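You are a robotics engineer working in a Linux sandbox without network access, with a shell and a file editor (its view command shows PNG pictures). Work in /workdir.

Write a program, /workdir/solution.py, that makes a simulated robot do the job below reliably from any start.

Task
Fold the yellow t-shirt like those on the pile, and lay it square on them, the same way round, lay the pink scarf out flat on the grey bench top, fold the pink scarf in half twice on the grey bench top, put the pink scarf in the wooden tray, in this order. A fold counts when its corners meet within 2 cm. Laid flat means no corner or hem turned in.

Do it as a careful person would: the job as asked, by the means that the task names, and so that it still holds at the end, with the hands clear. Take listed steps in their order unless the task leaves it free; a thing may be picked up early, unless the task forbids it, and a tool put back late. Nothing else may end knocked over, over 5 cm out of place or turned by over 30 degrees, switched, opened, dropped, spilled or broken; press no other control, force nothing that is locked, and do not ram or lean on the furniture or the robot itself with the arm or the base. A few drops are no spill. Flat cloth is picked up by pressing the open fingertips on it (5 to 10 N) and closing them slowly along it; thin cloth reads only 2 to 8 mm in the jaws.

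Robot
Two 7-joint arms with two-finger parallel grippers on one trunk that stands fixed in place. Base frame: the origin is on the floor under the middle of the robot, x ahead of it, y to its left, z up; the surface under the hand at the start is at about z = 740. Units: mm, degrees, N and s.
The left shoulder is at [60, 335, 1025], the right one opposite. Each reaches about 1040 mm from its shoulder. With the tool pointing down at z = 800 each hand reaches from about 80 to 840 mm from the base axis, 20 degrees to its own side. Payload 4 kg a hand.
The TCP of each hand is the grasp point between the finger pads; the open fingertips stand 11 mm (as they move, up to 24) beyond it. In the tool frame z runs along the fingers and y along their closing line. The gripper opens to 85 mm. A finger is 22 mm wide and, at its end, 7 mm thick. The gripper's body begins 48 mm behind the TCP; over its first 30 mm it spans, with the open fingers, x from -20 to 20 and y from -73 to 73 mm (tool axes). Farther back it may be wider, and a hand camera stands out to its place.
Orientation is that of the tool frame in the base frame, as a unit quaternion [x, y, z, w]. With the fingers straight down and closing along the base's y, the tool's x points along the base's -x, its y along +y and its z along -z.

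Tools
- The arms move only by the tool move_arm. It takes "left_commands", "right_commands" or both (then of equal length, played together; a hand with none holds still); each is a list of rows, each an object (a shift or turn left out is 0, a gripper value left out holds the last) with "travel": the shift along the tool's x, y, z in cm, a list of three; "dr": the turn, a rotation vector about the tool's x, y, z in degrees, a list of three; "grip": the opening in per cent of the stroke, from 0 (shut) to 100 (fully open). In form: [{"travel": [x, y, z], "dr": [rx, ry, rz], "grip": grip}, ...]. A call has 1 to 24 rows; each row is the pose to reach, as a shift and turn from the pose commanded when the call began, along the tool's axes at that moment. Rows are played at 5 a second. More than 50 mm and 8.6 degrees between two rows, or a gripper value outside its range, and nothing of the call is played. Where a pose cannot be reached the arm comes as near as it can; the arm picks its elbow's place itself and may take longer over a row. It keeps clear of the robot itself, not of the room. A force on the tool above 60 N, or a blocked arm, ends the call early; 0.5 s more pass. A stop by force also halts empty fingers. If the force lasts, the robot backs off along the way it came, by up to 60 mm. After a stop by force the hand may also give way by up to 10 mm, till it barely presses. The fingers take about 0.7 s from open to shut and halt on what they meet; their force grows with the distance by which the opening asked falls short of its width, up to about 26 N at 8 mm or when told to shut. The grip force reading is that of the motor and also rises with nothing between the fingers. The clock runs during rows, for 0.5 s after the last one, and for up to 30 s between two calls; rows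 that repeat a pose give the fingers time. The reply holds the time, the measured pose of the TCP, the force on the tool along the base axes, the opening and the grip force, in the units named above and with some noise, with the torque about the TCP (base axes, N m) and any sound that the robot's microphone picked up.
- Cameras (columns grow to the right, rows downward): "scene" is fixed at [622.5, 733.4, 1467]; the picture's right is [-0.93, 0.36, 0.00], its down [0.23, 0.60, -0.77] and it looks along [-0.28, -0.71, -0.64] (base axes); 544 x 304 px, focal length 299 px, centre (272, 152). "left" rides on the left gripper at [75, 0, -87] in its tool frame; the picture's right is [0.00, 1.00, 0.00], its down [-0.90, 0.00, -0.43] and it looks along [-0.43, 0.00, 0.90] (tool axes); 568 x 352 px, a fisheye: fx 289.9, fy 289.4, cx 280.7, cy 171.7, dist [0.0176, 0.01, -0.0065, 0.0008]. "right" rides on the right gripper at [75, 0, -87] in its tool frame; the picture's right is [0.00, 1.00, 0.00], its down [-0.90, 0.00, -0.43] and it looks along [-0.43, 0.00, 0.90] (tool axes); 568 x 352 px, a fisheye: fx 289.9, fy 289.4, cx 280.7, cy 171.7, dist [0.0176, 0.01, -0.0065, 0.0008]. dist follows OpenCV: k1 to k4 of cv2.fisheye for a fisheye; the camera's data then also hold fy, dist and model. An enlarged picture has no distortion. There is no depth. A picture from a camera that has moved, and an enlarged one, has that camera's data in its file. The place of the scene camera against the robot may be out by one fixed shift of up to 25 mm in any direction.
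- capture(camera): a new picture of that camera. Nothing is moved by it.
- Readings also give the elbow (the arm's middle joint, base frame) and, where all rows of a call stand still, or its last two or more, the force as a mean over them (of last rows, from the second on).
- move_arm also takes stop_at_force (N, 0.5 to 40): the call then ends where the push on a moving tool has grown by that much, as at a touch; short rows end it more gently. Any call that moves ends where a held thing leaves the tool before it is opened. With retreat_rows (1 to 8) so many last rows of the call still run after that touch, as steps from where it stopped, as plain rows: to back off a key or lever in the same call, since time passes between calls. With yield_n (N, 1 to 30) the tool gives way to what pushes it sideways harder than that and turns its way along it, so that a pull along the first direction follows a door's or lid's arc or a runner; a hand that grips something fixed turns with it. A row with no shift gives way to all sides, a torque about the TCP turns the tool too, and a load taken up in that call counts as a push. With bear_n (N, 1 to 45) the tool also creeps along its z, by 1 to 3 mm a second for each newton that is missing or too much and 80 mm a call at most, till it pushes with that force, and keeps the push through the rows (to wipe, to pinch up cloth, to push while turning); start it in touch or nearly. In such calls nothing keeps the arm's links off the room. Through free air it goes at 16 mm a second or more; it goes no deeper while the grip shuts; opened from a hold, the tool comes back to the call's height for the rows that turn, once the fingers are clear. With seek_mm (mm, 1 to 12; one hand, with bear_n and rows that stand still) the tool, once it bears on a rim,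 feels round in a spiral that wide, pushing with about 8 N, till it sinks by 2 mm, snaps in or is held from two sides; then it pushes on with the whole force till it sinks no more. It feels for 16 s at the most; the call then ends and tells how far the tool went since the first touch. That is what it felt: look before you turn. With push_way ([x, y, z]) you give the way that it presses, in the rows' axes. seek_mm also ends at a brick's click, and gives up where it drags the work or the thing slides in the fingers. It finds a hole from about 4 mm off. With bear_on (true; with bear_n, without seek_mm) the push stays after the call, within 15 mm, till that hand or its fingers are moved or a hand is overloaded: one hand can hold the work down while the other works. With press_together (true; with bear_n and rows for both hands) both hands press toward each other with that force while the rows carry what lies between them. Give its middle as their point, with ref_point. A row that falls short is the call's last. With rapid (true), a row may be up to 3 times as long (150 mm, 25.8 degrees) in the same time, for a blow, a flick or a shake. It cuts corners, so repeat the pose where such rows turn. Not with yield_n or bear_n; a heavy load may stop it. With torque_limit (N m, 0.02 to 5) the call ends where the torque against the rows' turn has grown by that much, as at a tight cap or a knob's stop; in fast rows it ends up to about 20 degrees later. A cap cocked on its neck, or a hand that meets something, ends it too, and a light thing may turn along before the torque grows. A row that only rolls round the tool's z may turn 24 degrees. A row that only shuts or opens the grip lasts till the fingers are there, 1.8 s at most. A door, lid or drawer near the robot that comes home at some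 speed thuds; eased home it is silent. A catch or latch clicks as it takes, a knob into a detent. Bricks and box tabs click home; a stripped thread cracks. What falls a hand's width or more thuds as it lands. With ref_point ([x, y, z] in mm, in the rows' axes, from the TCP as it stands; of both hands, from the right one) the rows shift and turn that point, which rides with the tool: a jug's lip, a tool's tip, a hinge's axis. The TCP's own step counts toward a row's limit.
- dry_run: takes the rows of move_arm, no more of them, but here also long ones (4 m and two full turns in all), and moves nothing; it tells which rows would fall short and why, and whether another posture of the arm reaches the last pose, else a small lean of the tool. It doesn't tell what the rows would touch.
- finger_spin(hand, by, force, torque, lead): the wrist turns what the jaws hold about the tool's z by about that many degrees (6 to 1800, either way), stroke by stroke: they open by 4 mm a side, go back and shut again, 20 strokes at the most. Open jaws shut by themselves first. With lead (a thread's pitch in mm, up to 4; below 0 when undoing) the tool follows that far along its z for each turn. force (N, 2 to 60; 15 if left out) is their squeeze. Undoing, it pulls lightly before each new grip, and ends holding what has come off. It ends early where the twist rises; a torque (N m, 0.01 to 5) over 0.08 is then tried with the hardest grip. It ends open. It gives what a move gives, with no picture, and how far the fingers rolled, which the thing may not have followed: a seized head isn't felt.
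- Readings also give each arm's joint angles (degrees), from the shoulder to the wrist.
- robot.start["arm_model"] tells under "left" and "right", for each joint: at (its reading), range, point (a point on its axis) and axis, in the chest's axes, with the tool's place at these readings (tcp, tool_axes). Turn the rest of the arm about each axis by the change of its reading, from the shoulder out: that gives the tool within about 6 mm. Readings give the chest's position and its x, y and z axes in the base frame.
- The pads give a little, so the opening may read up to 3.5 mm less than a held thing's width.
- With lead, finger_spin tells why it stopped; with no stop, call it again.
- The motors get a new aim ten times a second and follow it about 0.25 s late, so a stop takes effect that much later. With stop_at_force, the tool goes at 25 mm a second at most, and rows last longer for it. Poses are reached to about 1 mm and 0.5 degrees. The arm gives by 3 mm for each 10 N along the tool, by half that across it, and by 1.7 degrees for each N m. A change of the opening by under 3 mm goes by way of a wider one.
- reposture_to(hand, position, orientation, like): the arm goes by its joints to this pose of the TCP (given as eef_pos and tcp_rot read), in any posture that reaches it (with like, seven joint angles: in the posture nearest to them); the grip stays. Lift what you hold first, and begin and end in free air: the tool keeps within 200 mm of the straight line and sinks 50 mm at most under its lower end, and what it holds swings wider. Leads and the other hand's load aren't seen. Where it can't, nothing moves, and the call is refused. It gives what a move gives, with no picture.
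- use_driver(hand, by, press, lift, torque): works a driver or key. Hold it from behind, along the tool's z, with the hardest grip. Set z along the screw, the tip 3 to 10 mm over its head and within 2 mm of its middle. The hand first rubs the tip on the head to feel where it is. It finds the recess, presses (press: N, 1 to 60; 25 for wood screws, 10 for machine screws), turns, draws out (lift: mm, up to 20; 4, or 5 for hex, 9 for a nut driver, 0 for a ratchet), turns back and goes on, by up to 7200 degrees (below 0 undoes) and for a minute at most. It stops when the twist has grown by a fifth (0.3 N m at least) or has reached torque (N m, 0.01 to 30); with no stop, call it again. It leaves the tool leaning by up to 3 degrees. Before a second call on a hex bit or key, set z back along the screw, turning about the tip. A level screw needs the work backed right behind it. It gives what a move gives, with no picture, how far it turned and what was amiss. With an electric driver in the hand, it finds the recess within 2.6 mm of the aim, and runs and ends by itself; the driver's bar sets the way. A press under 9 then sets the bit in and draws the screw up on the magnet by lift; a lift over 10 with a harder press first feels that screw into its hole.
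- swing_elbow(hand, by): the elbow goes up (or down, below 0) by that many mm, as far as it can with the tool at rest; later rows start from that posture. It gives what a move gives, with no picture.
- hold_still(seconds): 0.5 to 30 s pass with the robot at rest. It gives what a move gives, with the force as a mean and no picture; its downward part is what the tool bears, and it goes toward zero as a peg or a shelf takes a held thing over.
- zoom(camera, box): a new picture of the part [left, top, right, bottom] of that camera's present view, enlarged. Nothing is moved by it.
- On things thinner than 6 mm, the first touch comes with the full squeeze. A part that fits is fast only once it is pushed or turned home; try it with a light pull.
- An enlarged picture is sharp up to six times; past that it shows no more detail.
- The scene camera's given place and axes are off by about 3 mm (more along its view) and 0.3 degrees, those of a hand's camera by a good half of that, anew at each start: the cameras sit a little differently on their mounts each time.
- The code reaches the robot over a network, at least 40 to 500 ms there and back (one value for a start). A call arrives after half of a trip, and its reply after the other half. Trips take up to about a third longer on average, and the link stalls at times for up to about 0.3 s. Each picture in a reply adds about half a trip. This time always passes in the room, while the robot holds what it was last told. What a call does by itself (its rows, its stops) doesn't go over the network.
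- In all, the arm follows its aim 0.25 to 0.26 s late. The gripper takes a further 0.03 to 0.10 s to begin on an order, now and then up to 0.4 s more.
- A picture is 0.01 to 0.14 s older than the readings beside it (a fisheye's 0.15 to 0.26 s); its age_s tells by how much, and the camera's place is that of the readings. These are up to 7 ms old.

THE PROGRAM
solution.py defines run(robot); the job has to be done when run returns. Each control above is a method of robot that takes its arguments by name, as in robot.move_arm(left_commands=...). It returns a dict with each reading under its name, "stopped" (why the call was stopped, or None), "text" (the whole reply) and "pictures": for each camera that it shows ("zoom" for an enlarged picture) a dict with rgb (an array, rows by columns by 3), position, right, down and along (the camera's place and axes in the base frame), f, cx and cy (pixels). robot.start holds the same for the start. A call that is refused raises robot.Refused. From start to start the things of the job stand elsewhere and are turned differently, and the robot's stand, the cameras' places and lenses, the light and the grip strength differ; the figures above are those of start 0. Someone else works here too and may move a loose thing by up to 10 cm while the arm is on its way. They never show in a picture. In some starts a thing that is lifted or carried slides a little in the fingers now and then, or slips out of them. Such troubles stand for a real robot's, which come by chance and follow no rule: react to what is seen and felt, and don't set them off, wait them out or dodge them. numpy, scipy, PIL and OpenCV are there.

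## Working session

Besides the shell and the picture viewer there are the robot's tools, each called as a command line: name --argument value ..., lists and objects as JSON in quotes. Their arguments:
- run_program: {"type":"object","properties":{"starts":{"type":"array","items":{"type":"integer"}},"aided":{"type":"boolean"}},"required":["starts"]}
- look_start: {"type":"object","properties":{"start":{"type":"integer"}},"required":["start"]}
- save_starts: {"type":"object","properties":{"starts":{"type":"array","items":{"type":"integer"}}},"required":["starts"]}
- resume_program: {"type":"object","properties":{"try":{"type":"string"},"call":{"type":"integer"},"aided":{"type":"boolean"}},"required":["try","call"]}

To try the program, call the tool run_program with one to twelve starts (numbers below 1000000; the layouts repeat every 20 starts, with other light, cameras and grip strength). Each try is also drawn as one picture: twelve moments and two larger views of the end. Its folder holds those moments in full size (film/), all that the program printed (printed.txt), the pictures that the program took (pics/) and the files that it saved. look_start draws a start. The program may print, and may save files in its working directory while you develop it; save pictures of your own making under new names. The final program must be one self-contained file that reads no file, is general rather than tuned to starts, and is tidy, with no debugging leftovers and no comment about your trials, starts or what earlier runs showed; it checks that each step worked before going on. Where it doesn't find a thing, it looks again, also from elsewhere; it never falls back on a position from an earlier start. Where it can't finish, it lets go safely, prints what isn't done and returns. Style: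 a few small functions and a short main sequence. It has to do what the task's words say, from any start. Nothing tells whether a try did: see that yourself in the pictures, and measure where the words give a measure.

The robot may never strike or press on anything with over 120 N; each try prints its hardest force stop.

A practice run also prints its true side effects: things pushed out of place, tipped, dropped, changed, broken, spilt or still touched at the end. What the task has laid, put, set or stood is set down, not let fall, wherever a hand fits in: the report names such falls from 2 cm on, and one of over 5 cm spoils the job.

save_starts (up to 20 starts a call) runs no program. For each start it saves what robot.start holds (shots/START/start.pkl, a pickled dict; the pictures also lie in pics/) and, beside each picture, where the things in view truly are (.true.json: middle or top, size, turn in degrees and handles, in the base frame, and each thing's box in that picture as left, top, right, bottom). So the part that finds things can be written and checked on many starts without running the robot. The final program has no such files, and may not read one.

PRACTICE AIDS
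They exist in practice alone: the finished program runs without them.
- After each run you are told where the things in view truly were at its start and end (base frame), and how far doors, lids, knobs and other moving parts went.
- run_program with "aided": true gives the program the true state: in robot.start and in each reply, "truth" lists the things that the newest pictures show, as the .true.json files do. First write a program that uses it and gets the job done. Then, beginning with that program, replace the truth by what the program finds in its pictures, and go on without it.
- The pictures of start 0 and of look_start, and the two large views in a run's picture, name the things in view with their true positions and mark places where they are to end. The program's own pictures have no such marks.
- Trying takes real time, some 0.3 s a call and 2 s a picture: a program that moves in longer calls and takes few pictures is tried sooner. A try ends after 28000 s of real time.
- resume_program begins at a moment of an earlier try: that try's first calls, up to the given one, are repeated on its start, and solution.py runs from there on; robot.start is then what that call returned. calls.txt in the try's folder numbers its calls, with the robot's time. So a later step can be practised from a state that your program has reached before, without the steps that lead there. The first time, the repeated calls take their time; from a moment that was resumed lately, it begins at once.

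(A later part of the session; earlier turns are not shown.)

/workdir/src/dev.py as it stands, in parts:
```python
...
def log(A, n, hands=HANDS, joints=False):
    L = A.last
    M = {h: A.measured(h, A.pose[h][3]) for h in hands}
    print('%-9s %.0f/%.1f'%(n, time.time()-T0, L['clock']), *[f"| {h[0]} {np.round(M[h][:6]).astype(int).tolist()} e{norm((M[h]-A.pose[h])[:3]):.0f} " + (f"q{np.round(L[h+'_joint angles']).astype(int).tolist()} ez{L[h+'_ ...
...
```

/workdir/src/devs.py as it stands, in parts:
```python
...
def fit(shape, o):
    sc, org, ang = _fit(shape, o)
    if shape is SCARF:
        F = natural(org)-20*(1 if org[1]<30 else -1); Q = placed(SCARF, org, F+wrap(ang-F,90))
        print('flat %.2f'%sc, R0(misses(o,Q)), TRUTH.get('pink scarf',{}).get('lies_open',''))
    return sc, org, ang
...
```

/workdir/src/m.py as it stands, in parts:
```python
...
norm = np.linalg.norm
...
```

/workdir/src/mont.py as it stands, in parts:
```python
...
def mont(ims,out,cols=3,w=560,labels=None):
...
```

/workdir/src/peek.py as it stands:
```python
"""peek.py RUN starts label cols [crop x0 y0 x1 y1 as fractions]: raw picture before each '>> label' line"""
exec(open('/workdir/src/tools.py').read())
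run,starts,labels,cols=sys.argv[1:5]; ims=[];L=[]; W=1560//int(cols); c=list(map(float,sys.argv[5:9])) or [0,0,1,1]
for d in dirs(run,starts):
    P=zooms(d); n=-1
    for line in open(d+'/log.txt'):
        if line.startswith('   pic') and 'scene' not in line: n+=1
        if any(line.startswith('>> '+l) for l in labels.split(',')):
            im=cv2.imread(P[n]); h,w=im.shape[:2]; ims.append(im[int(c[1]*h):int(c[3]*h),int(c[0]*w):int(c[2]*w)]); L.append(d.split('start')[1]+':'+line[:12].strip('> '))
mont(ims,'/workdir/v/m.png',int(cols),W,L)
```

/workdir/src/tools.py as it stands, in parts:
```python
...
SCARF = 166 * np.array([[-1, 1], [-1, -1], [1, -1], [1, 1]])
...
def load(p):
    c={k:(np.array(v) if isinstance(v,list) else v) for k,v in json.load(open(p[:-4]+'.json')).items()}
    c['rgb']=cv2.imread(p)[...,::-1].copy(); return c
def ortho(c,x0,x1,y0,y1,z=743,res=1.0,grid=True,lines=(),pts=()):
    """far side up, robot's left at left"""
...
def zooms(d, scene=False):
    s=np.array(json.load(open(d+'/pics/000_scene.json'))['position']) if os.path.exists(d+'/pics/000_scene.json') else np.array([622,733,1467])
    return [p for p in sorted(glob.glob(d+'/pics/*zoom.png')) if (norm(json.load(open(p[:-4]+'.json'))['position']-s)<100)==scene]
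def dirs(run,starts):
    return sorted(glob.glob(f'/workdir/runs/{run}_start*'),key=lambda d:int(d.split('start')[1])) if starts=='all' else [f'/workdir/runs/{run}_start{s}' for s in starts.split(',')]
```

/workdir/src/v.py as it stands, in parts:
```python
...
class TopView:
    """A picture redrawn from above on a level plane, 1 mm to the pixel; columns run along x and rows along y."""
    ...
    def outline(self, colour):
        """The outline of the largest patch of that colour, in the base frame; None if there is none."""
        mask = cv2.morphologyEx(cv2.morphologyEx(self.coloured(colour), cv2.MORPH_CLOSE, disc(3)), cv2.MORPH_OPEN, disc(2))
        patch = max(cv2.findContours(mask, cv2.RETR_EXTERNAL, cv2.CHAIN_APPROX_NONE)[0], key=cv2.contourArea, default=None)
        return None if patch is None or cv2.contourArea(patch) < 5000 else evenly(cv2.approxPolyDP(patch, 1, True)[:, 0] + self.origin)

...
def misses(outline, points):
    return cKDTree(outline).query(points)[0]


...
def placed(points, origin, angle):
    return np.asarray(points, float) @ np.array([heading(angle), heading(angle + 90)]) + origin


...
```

View /workdir/v/m.png

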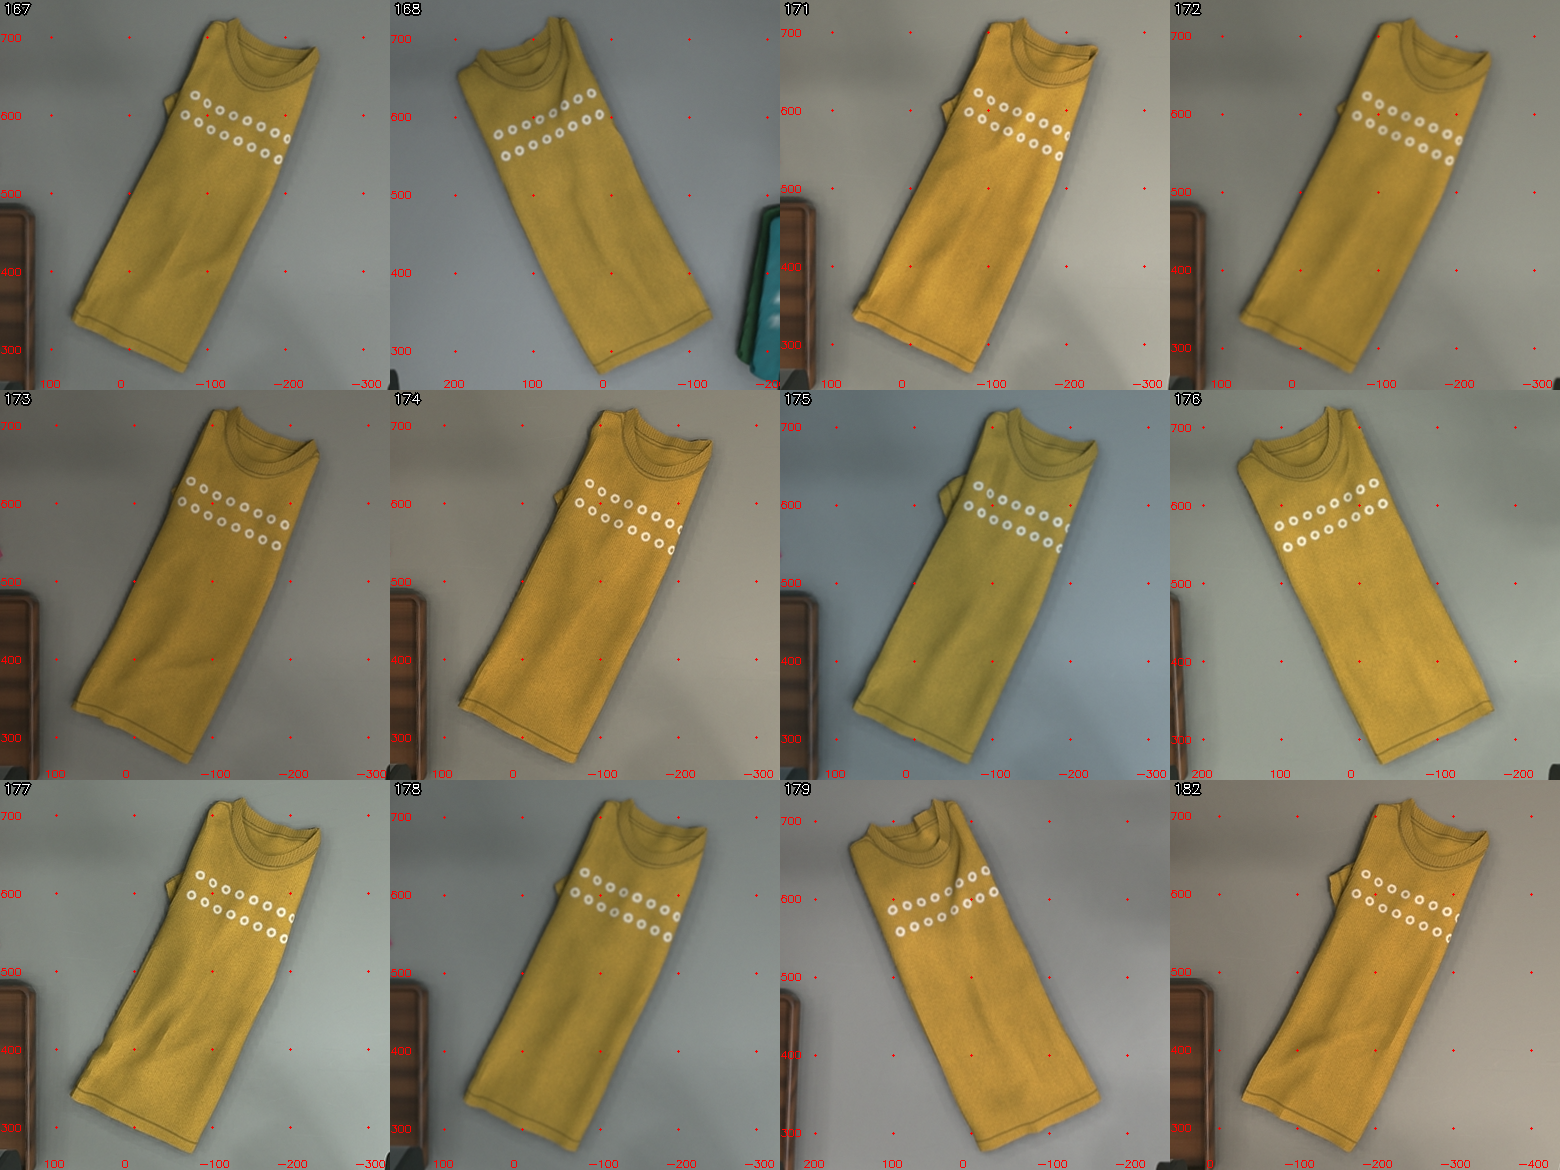

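```bash
cd /workdir && cat > src/flatc.py <<'E'
exec(open('/workdir/src/tools.py').read())
import re,ast
R=[]
for run in sys.argv[1:]:
  for d in dirs(run,'all'):
    P=zooms(d); n=-1; q=None
    for line in open(d+'/log.txt'):
        if line.startswith('   pic') and 'scene' not in line: n+=1
        if 'truth pink' in line: q=np.array(ast.literal_eval(re.search(r'\[\[.*\]\]',line).group()),float)
        if line.startswith('flat') and 9<=max(ast.literal_eval(line.split()[2]))<=17:
            c=load(P[n]); o=TopView(c,c['position'][1]).outline('pink'); s,m,a=fit(SCARF,o); Q=placed(SCARF,m,a); ms=misses(o,Q); i=np.argmax(ms); p=Q[i]+0.1*(m-Q[i]); h=40
            t=q[np.argmin(norm(q[:,:2]-p,axis=1))]
            R.append((ms[i],cv2.resize(ortho(c,p[0]-h,p[0]+h,p[1]-h,p[1]+h,res=2*h/156,grid=False,pts=[t]),(156,156)),f"{d[-3:]}:{ms[i]:.0f} z{t[2]-740:.0f}"))
R.sort(key=lambda r:r[0]); mont([r[1] for r in R],'/workdir/v/m.png',10,156,[r[2] for r in R])
E
python3 src/flatc.py 041 042 050
```

```text
(no output)
```

View /workdir/v/m.png

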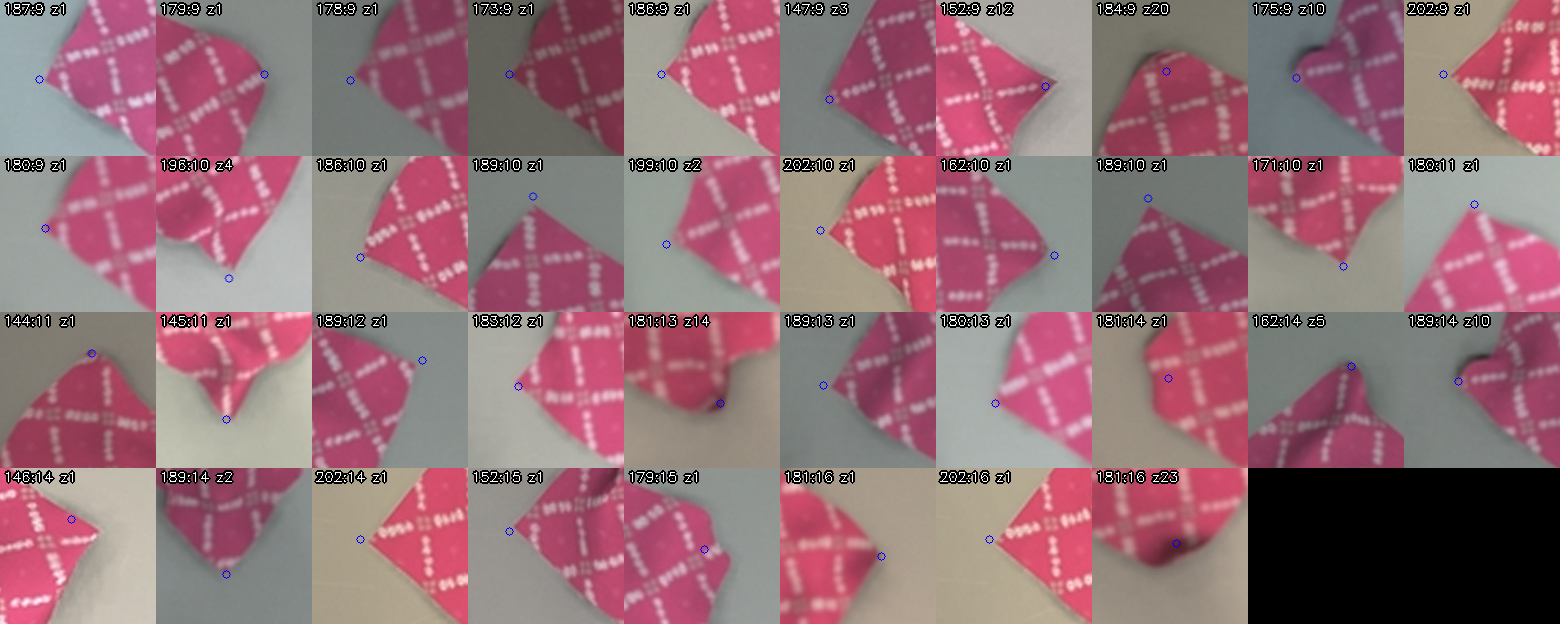

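```bash
cd /workdir && python3 src/peek.py 050 180,183,185,186,187,202 arch 5 .2 .1 .8 .6; grep -A16 ">> square" runs/050_start{188,196,199,189,202,184}/log.txt | grep -E "shut|flat|MISHAP" | sed -E 's/runs.050_start//; s/log.txt-//' | cut -c1-150
```

```text
188/shut      488/184.9 | l [594, -8, 743, -6, 0, 0] e4 F[0, 0, 3] w2.4 el7 q-24
188/shut      574/204.0 | r [591, -6, 743, -7, 0, 0] e2 F[0, 0, 4] w2.7 el4 q-36
188/MISHAP the corners do not meet after the second fold
188/flat 0.26 [17,4,170,169] 0.46
196/shut      586/206.2 | r [594, 52, 744, 5, 0, 0] e4 F[0, 0, 2] w1.8 el-47 q-38
196/shut      719/223.5 | l [593, 54, 743, 5, 0, 0] e2 F[0, -1, 4] w2.1 el60 q-19
196/MISHAP the cloth slipped out of the fingers
196/flat 0.18 [119,4,220,179] 0.28
199/shut      377/146.1 | r [599, 46, 743, 5, 0, 0] e3 F[0, 1, 4] w6.4 el-27 q-34
199/shut      501/160.8 | l [598, 46, 741, 6, 0, 0] e1 F[0, 0, 1] w0.1 el73 q-16
199/shut      554/169.3 | l [593, 40, 742, 6, 0, 0] e3 F[-1, -1, 3] w1.7 el71 q-18
199/MISHAP the cloth slipped out of the fingers
199/flat 0.21 [135,6,167,263] 0.27
189/shut      832/264.2 | r [597, -55, 744, 3, 0, 0] e3 F[2, 0, 3] w3.7 el-34 q-31
189/shut      929/283.8 | l [597, -58, 742, 3, 0, 0] e4 F[-1, 0, 5] w1.5 el-10 q-40
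189/MISHAP the corners do not meet after the second fold
189/flat 0.29 [220,105,12,84] 0.44
202/shut      490/205.9 | r [599, -177, 743, 3, 0, 0] e3 F[-1, 0, 5] w2.4 el-112 q-38
202/shut      610/223.7 | l [598, -181, 744, 3, 8, 0] e4 F[1, 1, 4] w3.2 el-12 q-53
202/MISHAP the corners do not meet after the second fold
202/flat 0.21 [3,14,186,178] 0.43
184/shut      552/196.9 | r [597, -52, 743, 5, 0, 0] e3 F[0, 0, 2] w3.0 el-45 q-31
184/shut      670/215.7 | l [596, -54, 743, 5, 0, 0] e2 F[0, 0, 2] w2.5 el-8 q-42
184/MISHAP the corners do not meet after the second fold
184/flat 0.40 [54,37,25,1] 0.78
184/shut      839/259.6 | l [710, -67, 742, -18, 9, -3] e6 F[-1, -1, 3] w2.7 el-7 q-16 | r [628, -268, 742, -31, 0, 0] e3 F[0, 0, 2] w1.9 el-98 q-59
```

View /workdir/v/m.png

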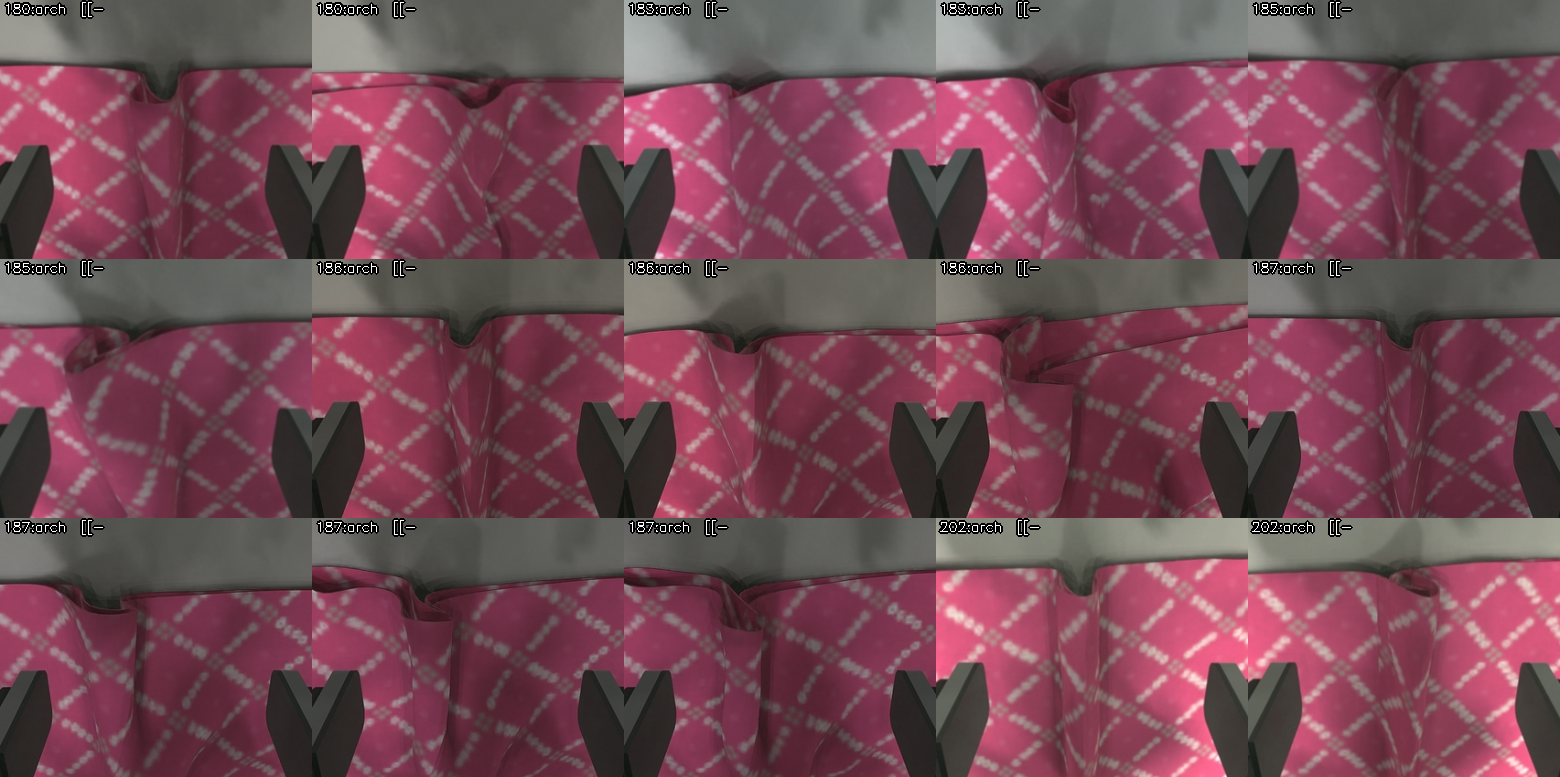

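```bash
cd /workdir && cat b.sh && wc -l src/*.py && cat src/main.py && cat src/scarf.py
```

```text
#!/bin/bash
cd /workdir; cat src/m.py src/v.py src/h.py src/shirt.py src/scarf.py src/main.py ${1:+src/dev.py} "${@/#/src/}" > solution.py; python3 -m pyflakes solution.py 2>/dev/null | grep -v "imported but\|redefinition"; python3 -c "import ast;ast.parse(open('solution.py').read())"
    12 src/arch.py
   107 src/base.py
    27 src/cam.py
    14 src/close.py
    48 src/dev.py
    58 src/devs.py
    29 src/e1.py
    46 src/e10.py
    38 src/e11.py
    61 src/e12.py
    72 src/e13.py
    79 src/e14.py
    74 src/e15.py
    26 src/e16.py
    84 src/e17.py
    22 src/e18.py
    96 src/e19.py
    29 src/e2.py
     6 src/e20.py
    40 src/e21.py
    10 src/e22.py
    21 src/e23.py
    25 src/e24.py
    26 src/e25.py
     5 src/e26.py
    11 src/e27.py
    30 src/e28.py
    32 src/e29.py
    27 src/e3.py
     4 src/e30.py
     6 src/e31.py
     4 src/e32.py
    16 src/e33.py
    13 src/e34.py
    10 src/e35.py
     7 src/e36.py
    20 src/e4.py
    21 src/e5.py
    45 src/e6.py
    32 src/e7.py
    66 src/e8.py
    31 src/e9.py
     5 src/ed.py
    24 src/fake.py
    14 src/flatc.py
   163 src/h.py
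    17 src/kin.py
    75 src/lib.py
   172 src/m.py
    68 src/main.py
    17 src/mont.py
    10 src/peek.py
     3 src/pics.py
    18 src/pile.py
     6 src/raw.py
     9 src/res.py
   241 src/scarf.py
   101 src/shirt.py
     8 src/sides.py
     3 src/stack.py
    11 src/stage.py
    28 src/tools.py
    21 src/tr.py
   123 src/v.py
    17 src/view.py
    11 src/w2.py
    10 src/w3.py
    13 src/w4.py
    19 src/w5.py
  2637 total


# ---------------------------------------------------------------- the job

TRIES = 3


def survey(arms, colour):
    """The outline of a thing, from the first pictures if they show it."""
    seen = [TopView(arms.robot.start["pictures"][h], 0, BENCH + 25, 900).outline(colour) for h in HANDS]
    seen = [outline for outline in seen if outline is not None]
    return max(seen, key=lambda outline: cv2.contourArea(np.float32(outline))) if seen else find(arms, colour, (560, 0), 540)[0]


def shirt_to_pile(arms, place, xy, pile):
    fold_sides(arms, place, *spread_shirt(arms, place, xy))
    pile = folded_shirt(find(arms, "teal", pile, 440, z=PILE_TOP)[0])
    lay_on_pile(arms, find(arms, "yellow", place - [40, 0], 500)[0], pile)
    middle, neck, size = rectangle(find(arms, "yellow", pile[0], 440, z=PILE_TOP + 14)[0], pile[1])
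    check(norm(middle - pile[0]) < 35 and abs(neck - pile[1]) < 15 and abs(size - pile[2]).max() < 55, "the t-shirt does not lie square on the pile")


def fold_scarf(arms, place, xy, tray):
    side = free_side(place)
    half = fold_once(arms, place, side, spread_scarf(arms, place, side, xy))
    check(folded_to(half, (170, 339), 12), "the corners do not meet after the first fold")
    packet = square_corners(arms, side, fold_again(arms, vec(575, min(tray[1] - 360, 60)), side, half))
    if not folded_to(packet, (172, 172), 11):
        unfold(arms, place, side, packet)
        raise Mishap("the corners do not meet after the second fold")
    return packet.mean(0)


def scarf_to_tray(arms, side, xy, tray):
    packet, tray = bring_beside_tray(arms, side, xy, tray)
    packet = put_in_tray(arms, side, packet, tray)
    check(abs(placed(packet - tray[0], 0, -tray[1])).max() < 125, "the scarf is not inside the tray")
    check(folded_to(packet, (172, 172), 16), "the scarf lies in the tray, but its corners no longer meet")


def attempt(step, arms, place, xy, *more):
    """Does a step with the cloth that lies at xy; after a mishap sets the cloth down at the free place and begins again."""
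    for _ in range(TRIES - 1):
        try:
            return step(arms, place, xy, *more)
        except (Mishap, arms.robot.Refused):
            set_down(arms, place)
            xy = place
    return step(arms, place, xy, *more)


def run(robot):
    arms, place = Arms(robot), vec(540, 0)
    to_do = ["fold the t-shirt and lay it on the pile", "lay the scarf flat and fold it twice", "put the folded scarf in the tray"]
    try:
        shirt, pile, scarf = (survey(arms, colour) for colour in ("yellow", "teal", "pink"))
        tray = find_tray(arms, (450, scarf[:, 1].mean()))[0]
        place = vec(540, np.clip(0, pile[:, 1].max() + 210, tray[1] - 335))
        attempt(shirt_to_pile, arms, place, shirt.mean(0), pile.mean(0))
        to_do.pop(0)
        place = vec(552, np.clip(0, pile[:, 1].max() + 235, tray[1] - 402))
        packet = attempt(fold_scarf, arms, place, scarf.mean(0), tray)
        to_do.pop(0)
        scarf_to_tray(arms, free_side(place), packet, tray)
    except (Mishap, robot.Refused) as trouble:
        print(f"Not done: {'; '.join(to_do)} ({trouble}).")
        with contextlib.suppress(robot.Refused):
            set_down(arms, place)


# ---------------------------------------------------------------- the scarf

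SCARF = 166 * np.array([[-1, 1], [-1, -1], [1, -1], [1, 1]])
TRAY_FLOOR, TRAY_RIM = 746.0, 768.0


def slide(arms, hand, pose, to, turn):
    """Presses the fingertips on the cloth and draws it along the bench."""
    arms.move({hand: lowest_at(pose, BENCH + 110)}, step=FAST)
    arms.move({hand: lowest_at(pose, BENCH + 45)})
    press(arms, {hand: pose}, BENCH, 5)
    arms.move({hand: lowest_at(within_reach(hand, arms.at(hand, to, yaw=pose[3] + turn, lean=0)), BENCH - 1)}, step=25)


def work_jaws(arms, hands, gaps, shift=None):
    """Takes the jaws through these openings with the fingertips at one height; a shift by hand keeps one finger still."""
    arms.move(*({h: arms.at(h, arms.pose[h][:2] + (shift[h] * (gap - arms.pose[h][6]) / 2 if shift else 0),
                            arms.pose[h][2] + shortening(arms.pose[h][6]) - shortening(gap), gap=gap) for h in hands} for gap in gaps))


def unpinch(arms, hands, gap, shift=None):
    """Lets go by spreading the fingertips on the cloth, which smooths the pinch out."""
    press(arms, {h: arms.pose[h] for h in hands}, BENCH, 4)
    work_jaws(arms, hands, np.linspace(0, gap, 7)[1:], shift)
    arms.move({h: arms.at(h, z=BENCH + 60) for h in hands})


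def jaws_at_hem(arms, hand, outline, corner, way, face):
    """The pose for pinching the hem a little way from a corner, anticlockwise (way 1) or clockwise (-1)."""
    i = (np.argmin(norm(outline - corner.xy, axis=1)) + 11 * way) % len(outline)
    hem = chords(outline, 8, 8)[i]
    return jaws(arms, hand, outline[i] + 18 * left_of(hem), bearing(hem), face)


def near_corner(outline, hand):
    return max(corners(outline), key=lambda corner: SIDE[hand] * corner.xy[1] - 0.5 * corner.xy[0])


def pinch_heap(arms, heap):
    """Slides the heap's near right corner off, which draws the near hem out, and pinches that hem."""
    corner = near_corner(heap, "right")
    hand, xy = HANDS[int(norm(corner.xy - SHOULDER["right"][:2]) < 720)], corner.xy - 46 * heading(corner.out)
    to = vec(xy[0] + 15, np.clip(xy[1] - 230, -380, 110))
    arms.move({other(hand): aside(arms, other(hand), xy if hand == "right" else to)}, step=FAST)
    slide(arms, hand, jaws(arms, hand, xy, corner.out + 90, -SIDE[hand] * 70), to, -15)
    heap, _ = find(arms, "pink", to + [10, 130], 400)
    pinch(arms, {h: jaws_at_hem(arms, h, heap, near_corner(heap, h), SIDE[h], 0) for h in HANDS}, heap.mean(0))
    return 1


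def pinch_best_hem(arms, outline, square):
    """Pinches a straight hem opposite a turned-in one; tells whether the scarf lies beyond it (1) or before it (-1)."""
    faults = np.array([misses(outline, np.linspace(square[i - 1], square[i], 5)).mean() for i in range(4)])
    i = np.argmin(faults - 0.5 * np.roll(faults, 2))
    inward = bearing(square[i] - square[i - 1]) + 90
    way = 1 if abs(wrap(inward - natural(square.mean(0)))) < 90 else -1
    ends = [min(corners(outline), key=lambda corner: norm(corner.xy - square[j])) for j in (i - 1, i)][::way]
    poses = {h: jaws_at_hem(arms, h, outline, end, way * SIDE[h], wrap(inward + 90 - 90 * way)) for h, end in zip(HANDS, ends)}
    pinch(arms, poses, outline.mean(0))
    return way


def lay_flat(arms, place, face, way):
    """Stretches the hem between the hands and draws the hanging scarf out over the bench."""
    carry(arms, abreast(arms, place, face, 60 * way, 350))
    arms.raise_elbows()
    width = stretch(arms, 300) - 3
    path = ((210, 335), (195, 290), (0, 100), (-120, 45), (-150, 30), (-148, 20))
    carry(arms, *(abreast(arms, place, face, ahead * way, z, width) for ahead, z in path))
    closing = {h: heading(arms.pose[h][3] + 90) for h in HANDS}
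    unpinch(arms, HANDS, 48, {h: closing[h] * np.sign(closing[h] @ (arms.pose[h][:2] - place)) for h in HANDS})


def spread_scarf(arms, place, side, xy):
    """Lays the scarf out, now and then on its other face, till no corner or hem is turned in; gives its outline."""
    for lays in range(10):
        outline, _ = find(arms, "pink", xy, 460)
        share, middle, angle = fit(SCARF, outline)
        square = placed(SCARF, middle, angle)
        if share > 0.9 - lays / 100 and misses(outline, square).max() < 12.5:
            return outline
        way = pinch_best_hem(arms, outline, square) if share > 0.33 else pinch_heap(arms, outline)
        lay_flat(arms, place, natural(place) - 20 * side, -way if lays % 4 == 3 else way)
        xy = place
    raise Mishap("the scarf does not lie flat")


def midline(outline, near, insets):
    """For each hand the point on the line that halves the cloth, so far inside its edge, and the bearing across that line."""
    middle, angle, _ = rectangle(outline, near)
    along, across = placed(outline - middle, 0, -angle).T
    points = {}
    for hand, inset in zip(HANDS, insets):
        out = (SIDE[hand] * across[abs(along) < 20]).max() - inset
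        ends = along[abs(SIDE[hand] * across - out + 15) < 15]
        check(len(ends) and ends.min() < 0 < ends.max(), "the scarf lies askew")
        points[hand] = placed([(np.median(ends[ends > 0]) + np.median(ends[ends < 0])) / 2, SIDE[hand] * out], middle, angle)
    return points, angle


def fold_under(arms, place, face, width, path):
    """Lifts the scarf by the line between the hands till both halves hang, and lays them down together."""
    carry(arms, raised(arms, 40, width), raised(arms, 170, width), abreast(arms, place, face, path[0][0] + 5, 180, width), step=30)
    arms.raise_elbows()
    carry(arms, *(abreast(arms, place, face, ahead, z, width, lean) for ahead, z, lean in path), step=30)
    let_go(arms, face + 180)


def fold_once(arms, place, side, flat):
    face = natural(place) + 70 * side
    points, angle = midline(flat, face, (18, 18))
    pinch(arms, {h: jaws(arms, h, points[h], angle, angle - 90 * side) for h in HANDS}, flat.mean(0))
    path = ((130, 146, 0), (65, 118, 6), (0, 76, 18), (-50, 35, 30), (-85, 12, 30))
    fold_under(arms, place + [0, 40 * side], face, stretch(arms, span(arms) + 20), path)
    return find(arms, "pink", place, 400)[0]


def holds_two_layers(arms, hand):
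    return 2.3 < arms.last[hand + "_width"] < 6.5


def pinch_both_layers(arms, side, half):
    """One hand pinches the crease and draws it away, which arches both layers; the other hand shuts on that arch."""
    points, angle = midline(half, natural(half.mean(0)) - 20 * side, (18, 12)[::side])
    at_hems, at_crease = HANDS[::side]
    away = -side * heading(angle + 90)
    crease = jaws(arms, at_crease, points[at_crease], angle, angle + 90 * SIDE[at_crease], gap=48)
    waiting, astride = (jaws(arms, at_hems, points[at_hems] + by * away, angle, angle + 90 * SIDE[at_hems], gap=70) for by in (-30, 30))
    arms.move({at_crease: lowest_at(crease, BENCH + 110)}, {at_hems: lowest_at(waiting, BENCH + 110)}, step=FAST)
    arms.raise_elbows()
    check(arms.move({at_crease: lowest_at(crease, BENCH + 40), at_hems: lowest_at(waiting, BENCH + 65)}), "the scarf is out of reach")
    press(arms, {at_crease: crease}, BENCH, 7)
    shut(arms, [at_crease])
    if holds_two_layers(arms, at_crease):
        arms.move(*({at_crease: arms.at(at_crease, crease[:2] + by * away, BENCH + z)} for by, z in ((0, 32), (30, 32), (30, 18))),
                  {at_hems: lowest_at(astride, BENCH + 55)}, step=15)
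        shut_on_arch(arms, at_hems, astride)


def shut_on_arch(arms, hand, pose):
    arms.move(*({hand: vec(pose[:2], BENCH + 8, pose[3:6], gap)} for gap in (pose[6], pose[6], 0)), step=15)


def fold_again(arms, place, side, half):
    for _ in range(5):
        pinch_both_layers(arms, side, half)
        if all(holds_two_layers(arms, h) for h in HANDS):
            path = ((190, 160, 0), (110, 122, 6), (-30, 105, 15), (-72, 48, 30), (-97, 12, 30))
            fold_under(arms, place, 0, span(arms) - 2, path)
            return find(arms, "pink", place, 300, hand="left")[0]
        closed = [h for h in HANDS if arms.pose[h][6] == 0]
        unpinch(arms, closed, 82 if len(closed) == 2 else 56)
        half, _ = find(arms, "pink", half.mean(0), 400, hand=closed[::side][-1])
    raise Mishap("the two layers of the scarf cannot be pinched up together")


def shut_corner(packet, side):
    """The corner of the twice folded scarf where its creases meet."""
    return packet[np.argmin(packet @ heading(rectangle(packet)[1] + 45 * side))]


def square_corners(arms, side, packet):
    """Brings the four loose corners together by closing the jaws round them."""
    middle, corner = rectangle(packet)[0], shut_corner(packet, side)
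    diagonal = unit(middle - corner)
    pose = jaws(arms, "left", corner + (norm(packet - corner, axis=1).max() - 4) * diagonal, bearing(diagonal) + 90, -20, gap=85)
    arms.move({"left": lowest_at(pose, BENCH + 60)}, step=FAST)
    arms.raise_elbows()
    press(arms, {"left": pose}, BENCH, 4)
    work_jaws(arms, ["left"], [*np.linspace(85, 18, 9)[1:], *[18] * 5, 32, 40])
    return find(arms, "pink", middle, 300, hand="left")[0]


def unfold(arms, place, side, packet):
    """Opens the twice folded scarf like a book, by the corners of its two upper layers, and lays it out."""
    middle, face, _ = rectangle(packet)
    lower, upper = HANDS[::side]
    grip, over, across = placed(np.array([[145, 132], [85, 85], [35, 25]]) * [1, side], shut_corner(packet, side), face)
    arms.move({lower: aside(arms, lower, middle)}, step=FAST)
    pinch(arms, {upper: jaws(arms, upper, grip, face + 90, face, gap=36)}, middle)
    carry(arms, {upper: arms.at(upper, over, BENCH + 80, face + 50 * side)}, {upper: arms.at(upper, across, BENCH + 35, face + 125 * side)})
    pinch(arms, {lower: jaws(arms, lower, grip, face + 90, face, gap=36)}, middle)
    carry(arms, {h: arms.at(h, z=BENCH + 200) for h in HANDS},
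          {h: arms.at(h, place + [0, 115 * SIDE[h]], BENCH + 350, 180 * side * (h == upper)) for h in HANDS})
    lay_flat(arms, place, natural(place) - 20 * side, 1)


def find_tray(arms, xy):
    """The rectangle round the tray, with the bearing of its right side."""
    for height in (480, 560, 420):
        tray = rectangle(find(arms, "brown", xy, height, hand="left", z=TRAY_RIM)[0], -90)
        if abs(tray[2] - 240).max() < 25:
            return tray
    raise Mishap("the tray is not to be seen")


def bring_beside_tray(arms, side, xy, tray_xy):
    """Slides the folded scarf along till its last crease faces the tray; gives the rectangles round both."""
    face = 0
    for _ in range(4):
        tray = find_tray(arms, tray_xy)
        middle, face, size = packet = rectangle(find(arms, "pink", xy, 300, hand="left")[0], face)
        xy, turn = placed([165 + size[0] / 2, 6 * side], *tray[:2]), tray[1] - face
        if norm(middle - xy) < 20 and abs(turn) < 15:
            return packet, tray
        slide(arms, "left", jaws(arms, "left", middle, face + 45, face - 45, gap=85), xy, turn)
        face += turn
    raise Mishap("the scarf cannot be brought beside the tray")


def scoop_crease(arms, edge, inward):
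    """One finger pins all the layers while the other pushes the crease up against it."""
    for gap in (33, 36, 39):
        pose = jaws(arms, "left", edge + (gap / 2 - 9) * heading(inward), inward, 0, 1.5 * heading(inward), gap)
        arms.move({"left": lowest_at(pose, BENCH + 60)}, step=FAST)
        arms.raise_elbows()
        press(arms, {"left": pose}, BENCH, 12)
        work_jaws(arms, ["left"], [gap * 2 / 3, gap / 3, 0, 0, 0, 0], {"left": -1.2 * heading(inward)})
        arms.move({"left": arms.at("left", z=BENCH + 60)}, step=25)
        if holds(arms, "left"):
            return
    raise Mishap("the folded scarf cannot be pinched up")


def put_in_tray(arms, side, packet, tray):
    """Takes the last crease, lifts it over the rim and lays the scarf down with the loose corners trailing."""
    middle, face, size = packet
    scoop_crease(arms, placed([-size[0] / 2, -38 * side], middle, face), face)
    yaw = arms.pose["left"][3] + tray[1] - face
    path = ((138, 79), (62, 74), (2, 49), (-48, 26), (-68, 11))
    carry(arms, *({"left": arms.at("left", placed([ahead, -32 * side], *tray[:2]), TRAY_FLOOR + z, yaw, 0)} for ahead, z in path), step=25)
    let_go(arms, tray[1] + 180, ["left"], 20)
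    return find(arms, "pink", tray[0], 300, hand="left", z=TRAY_FLOOR + 4)[0]


def folded_to(outline, size, slack):
    """Whether a folded piece is no larger than it is when its corners meet, and not crumpled either."""
    excess = np.sort(rectangle(outline)[2]) - size
    return excess.min() > -12 and excess.sum() < slack
```

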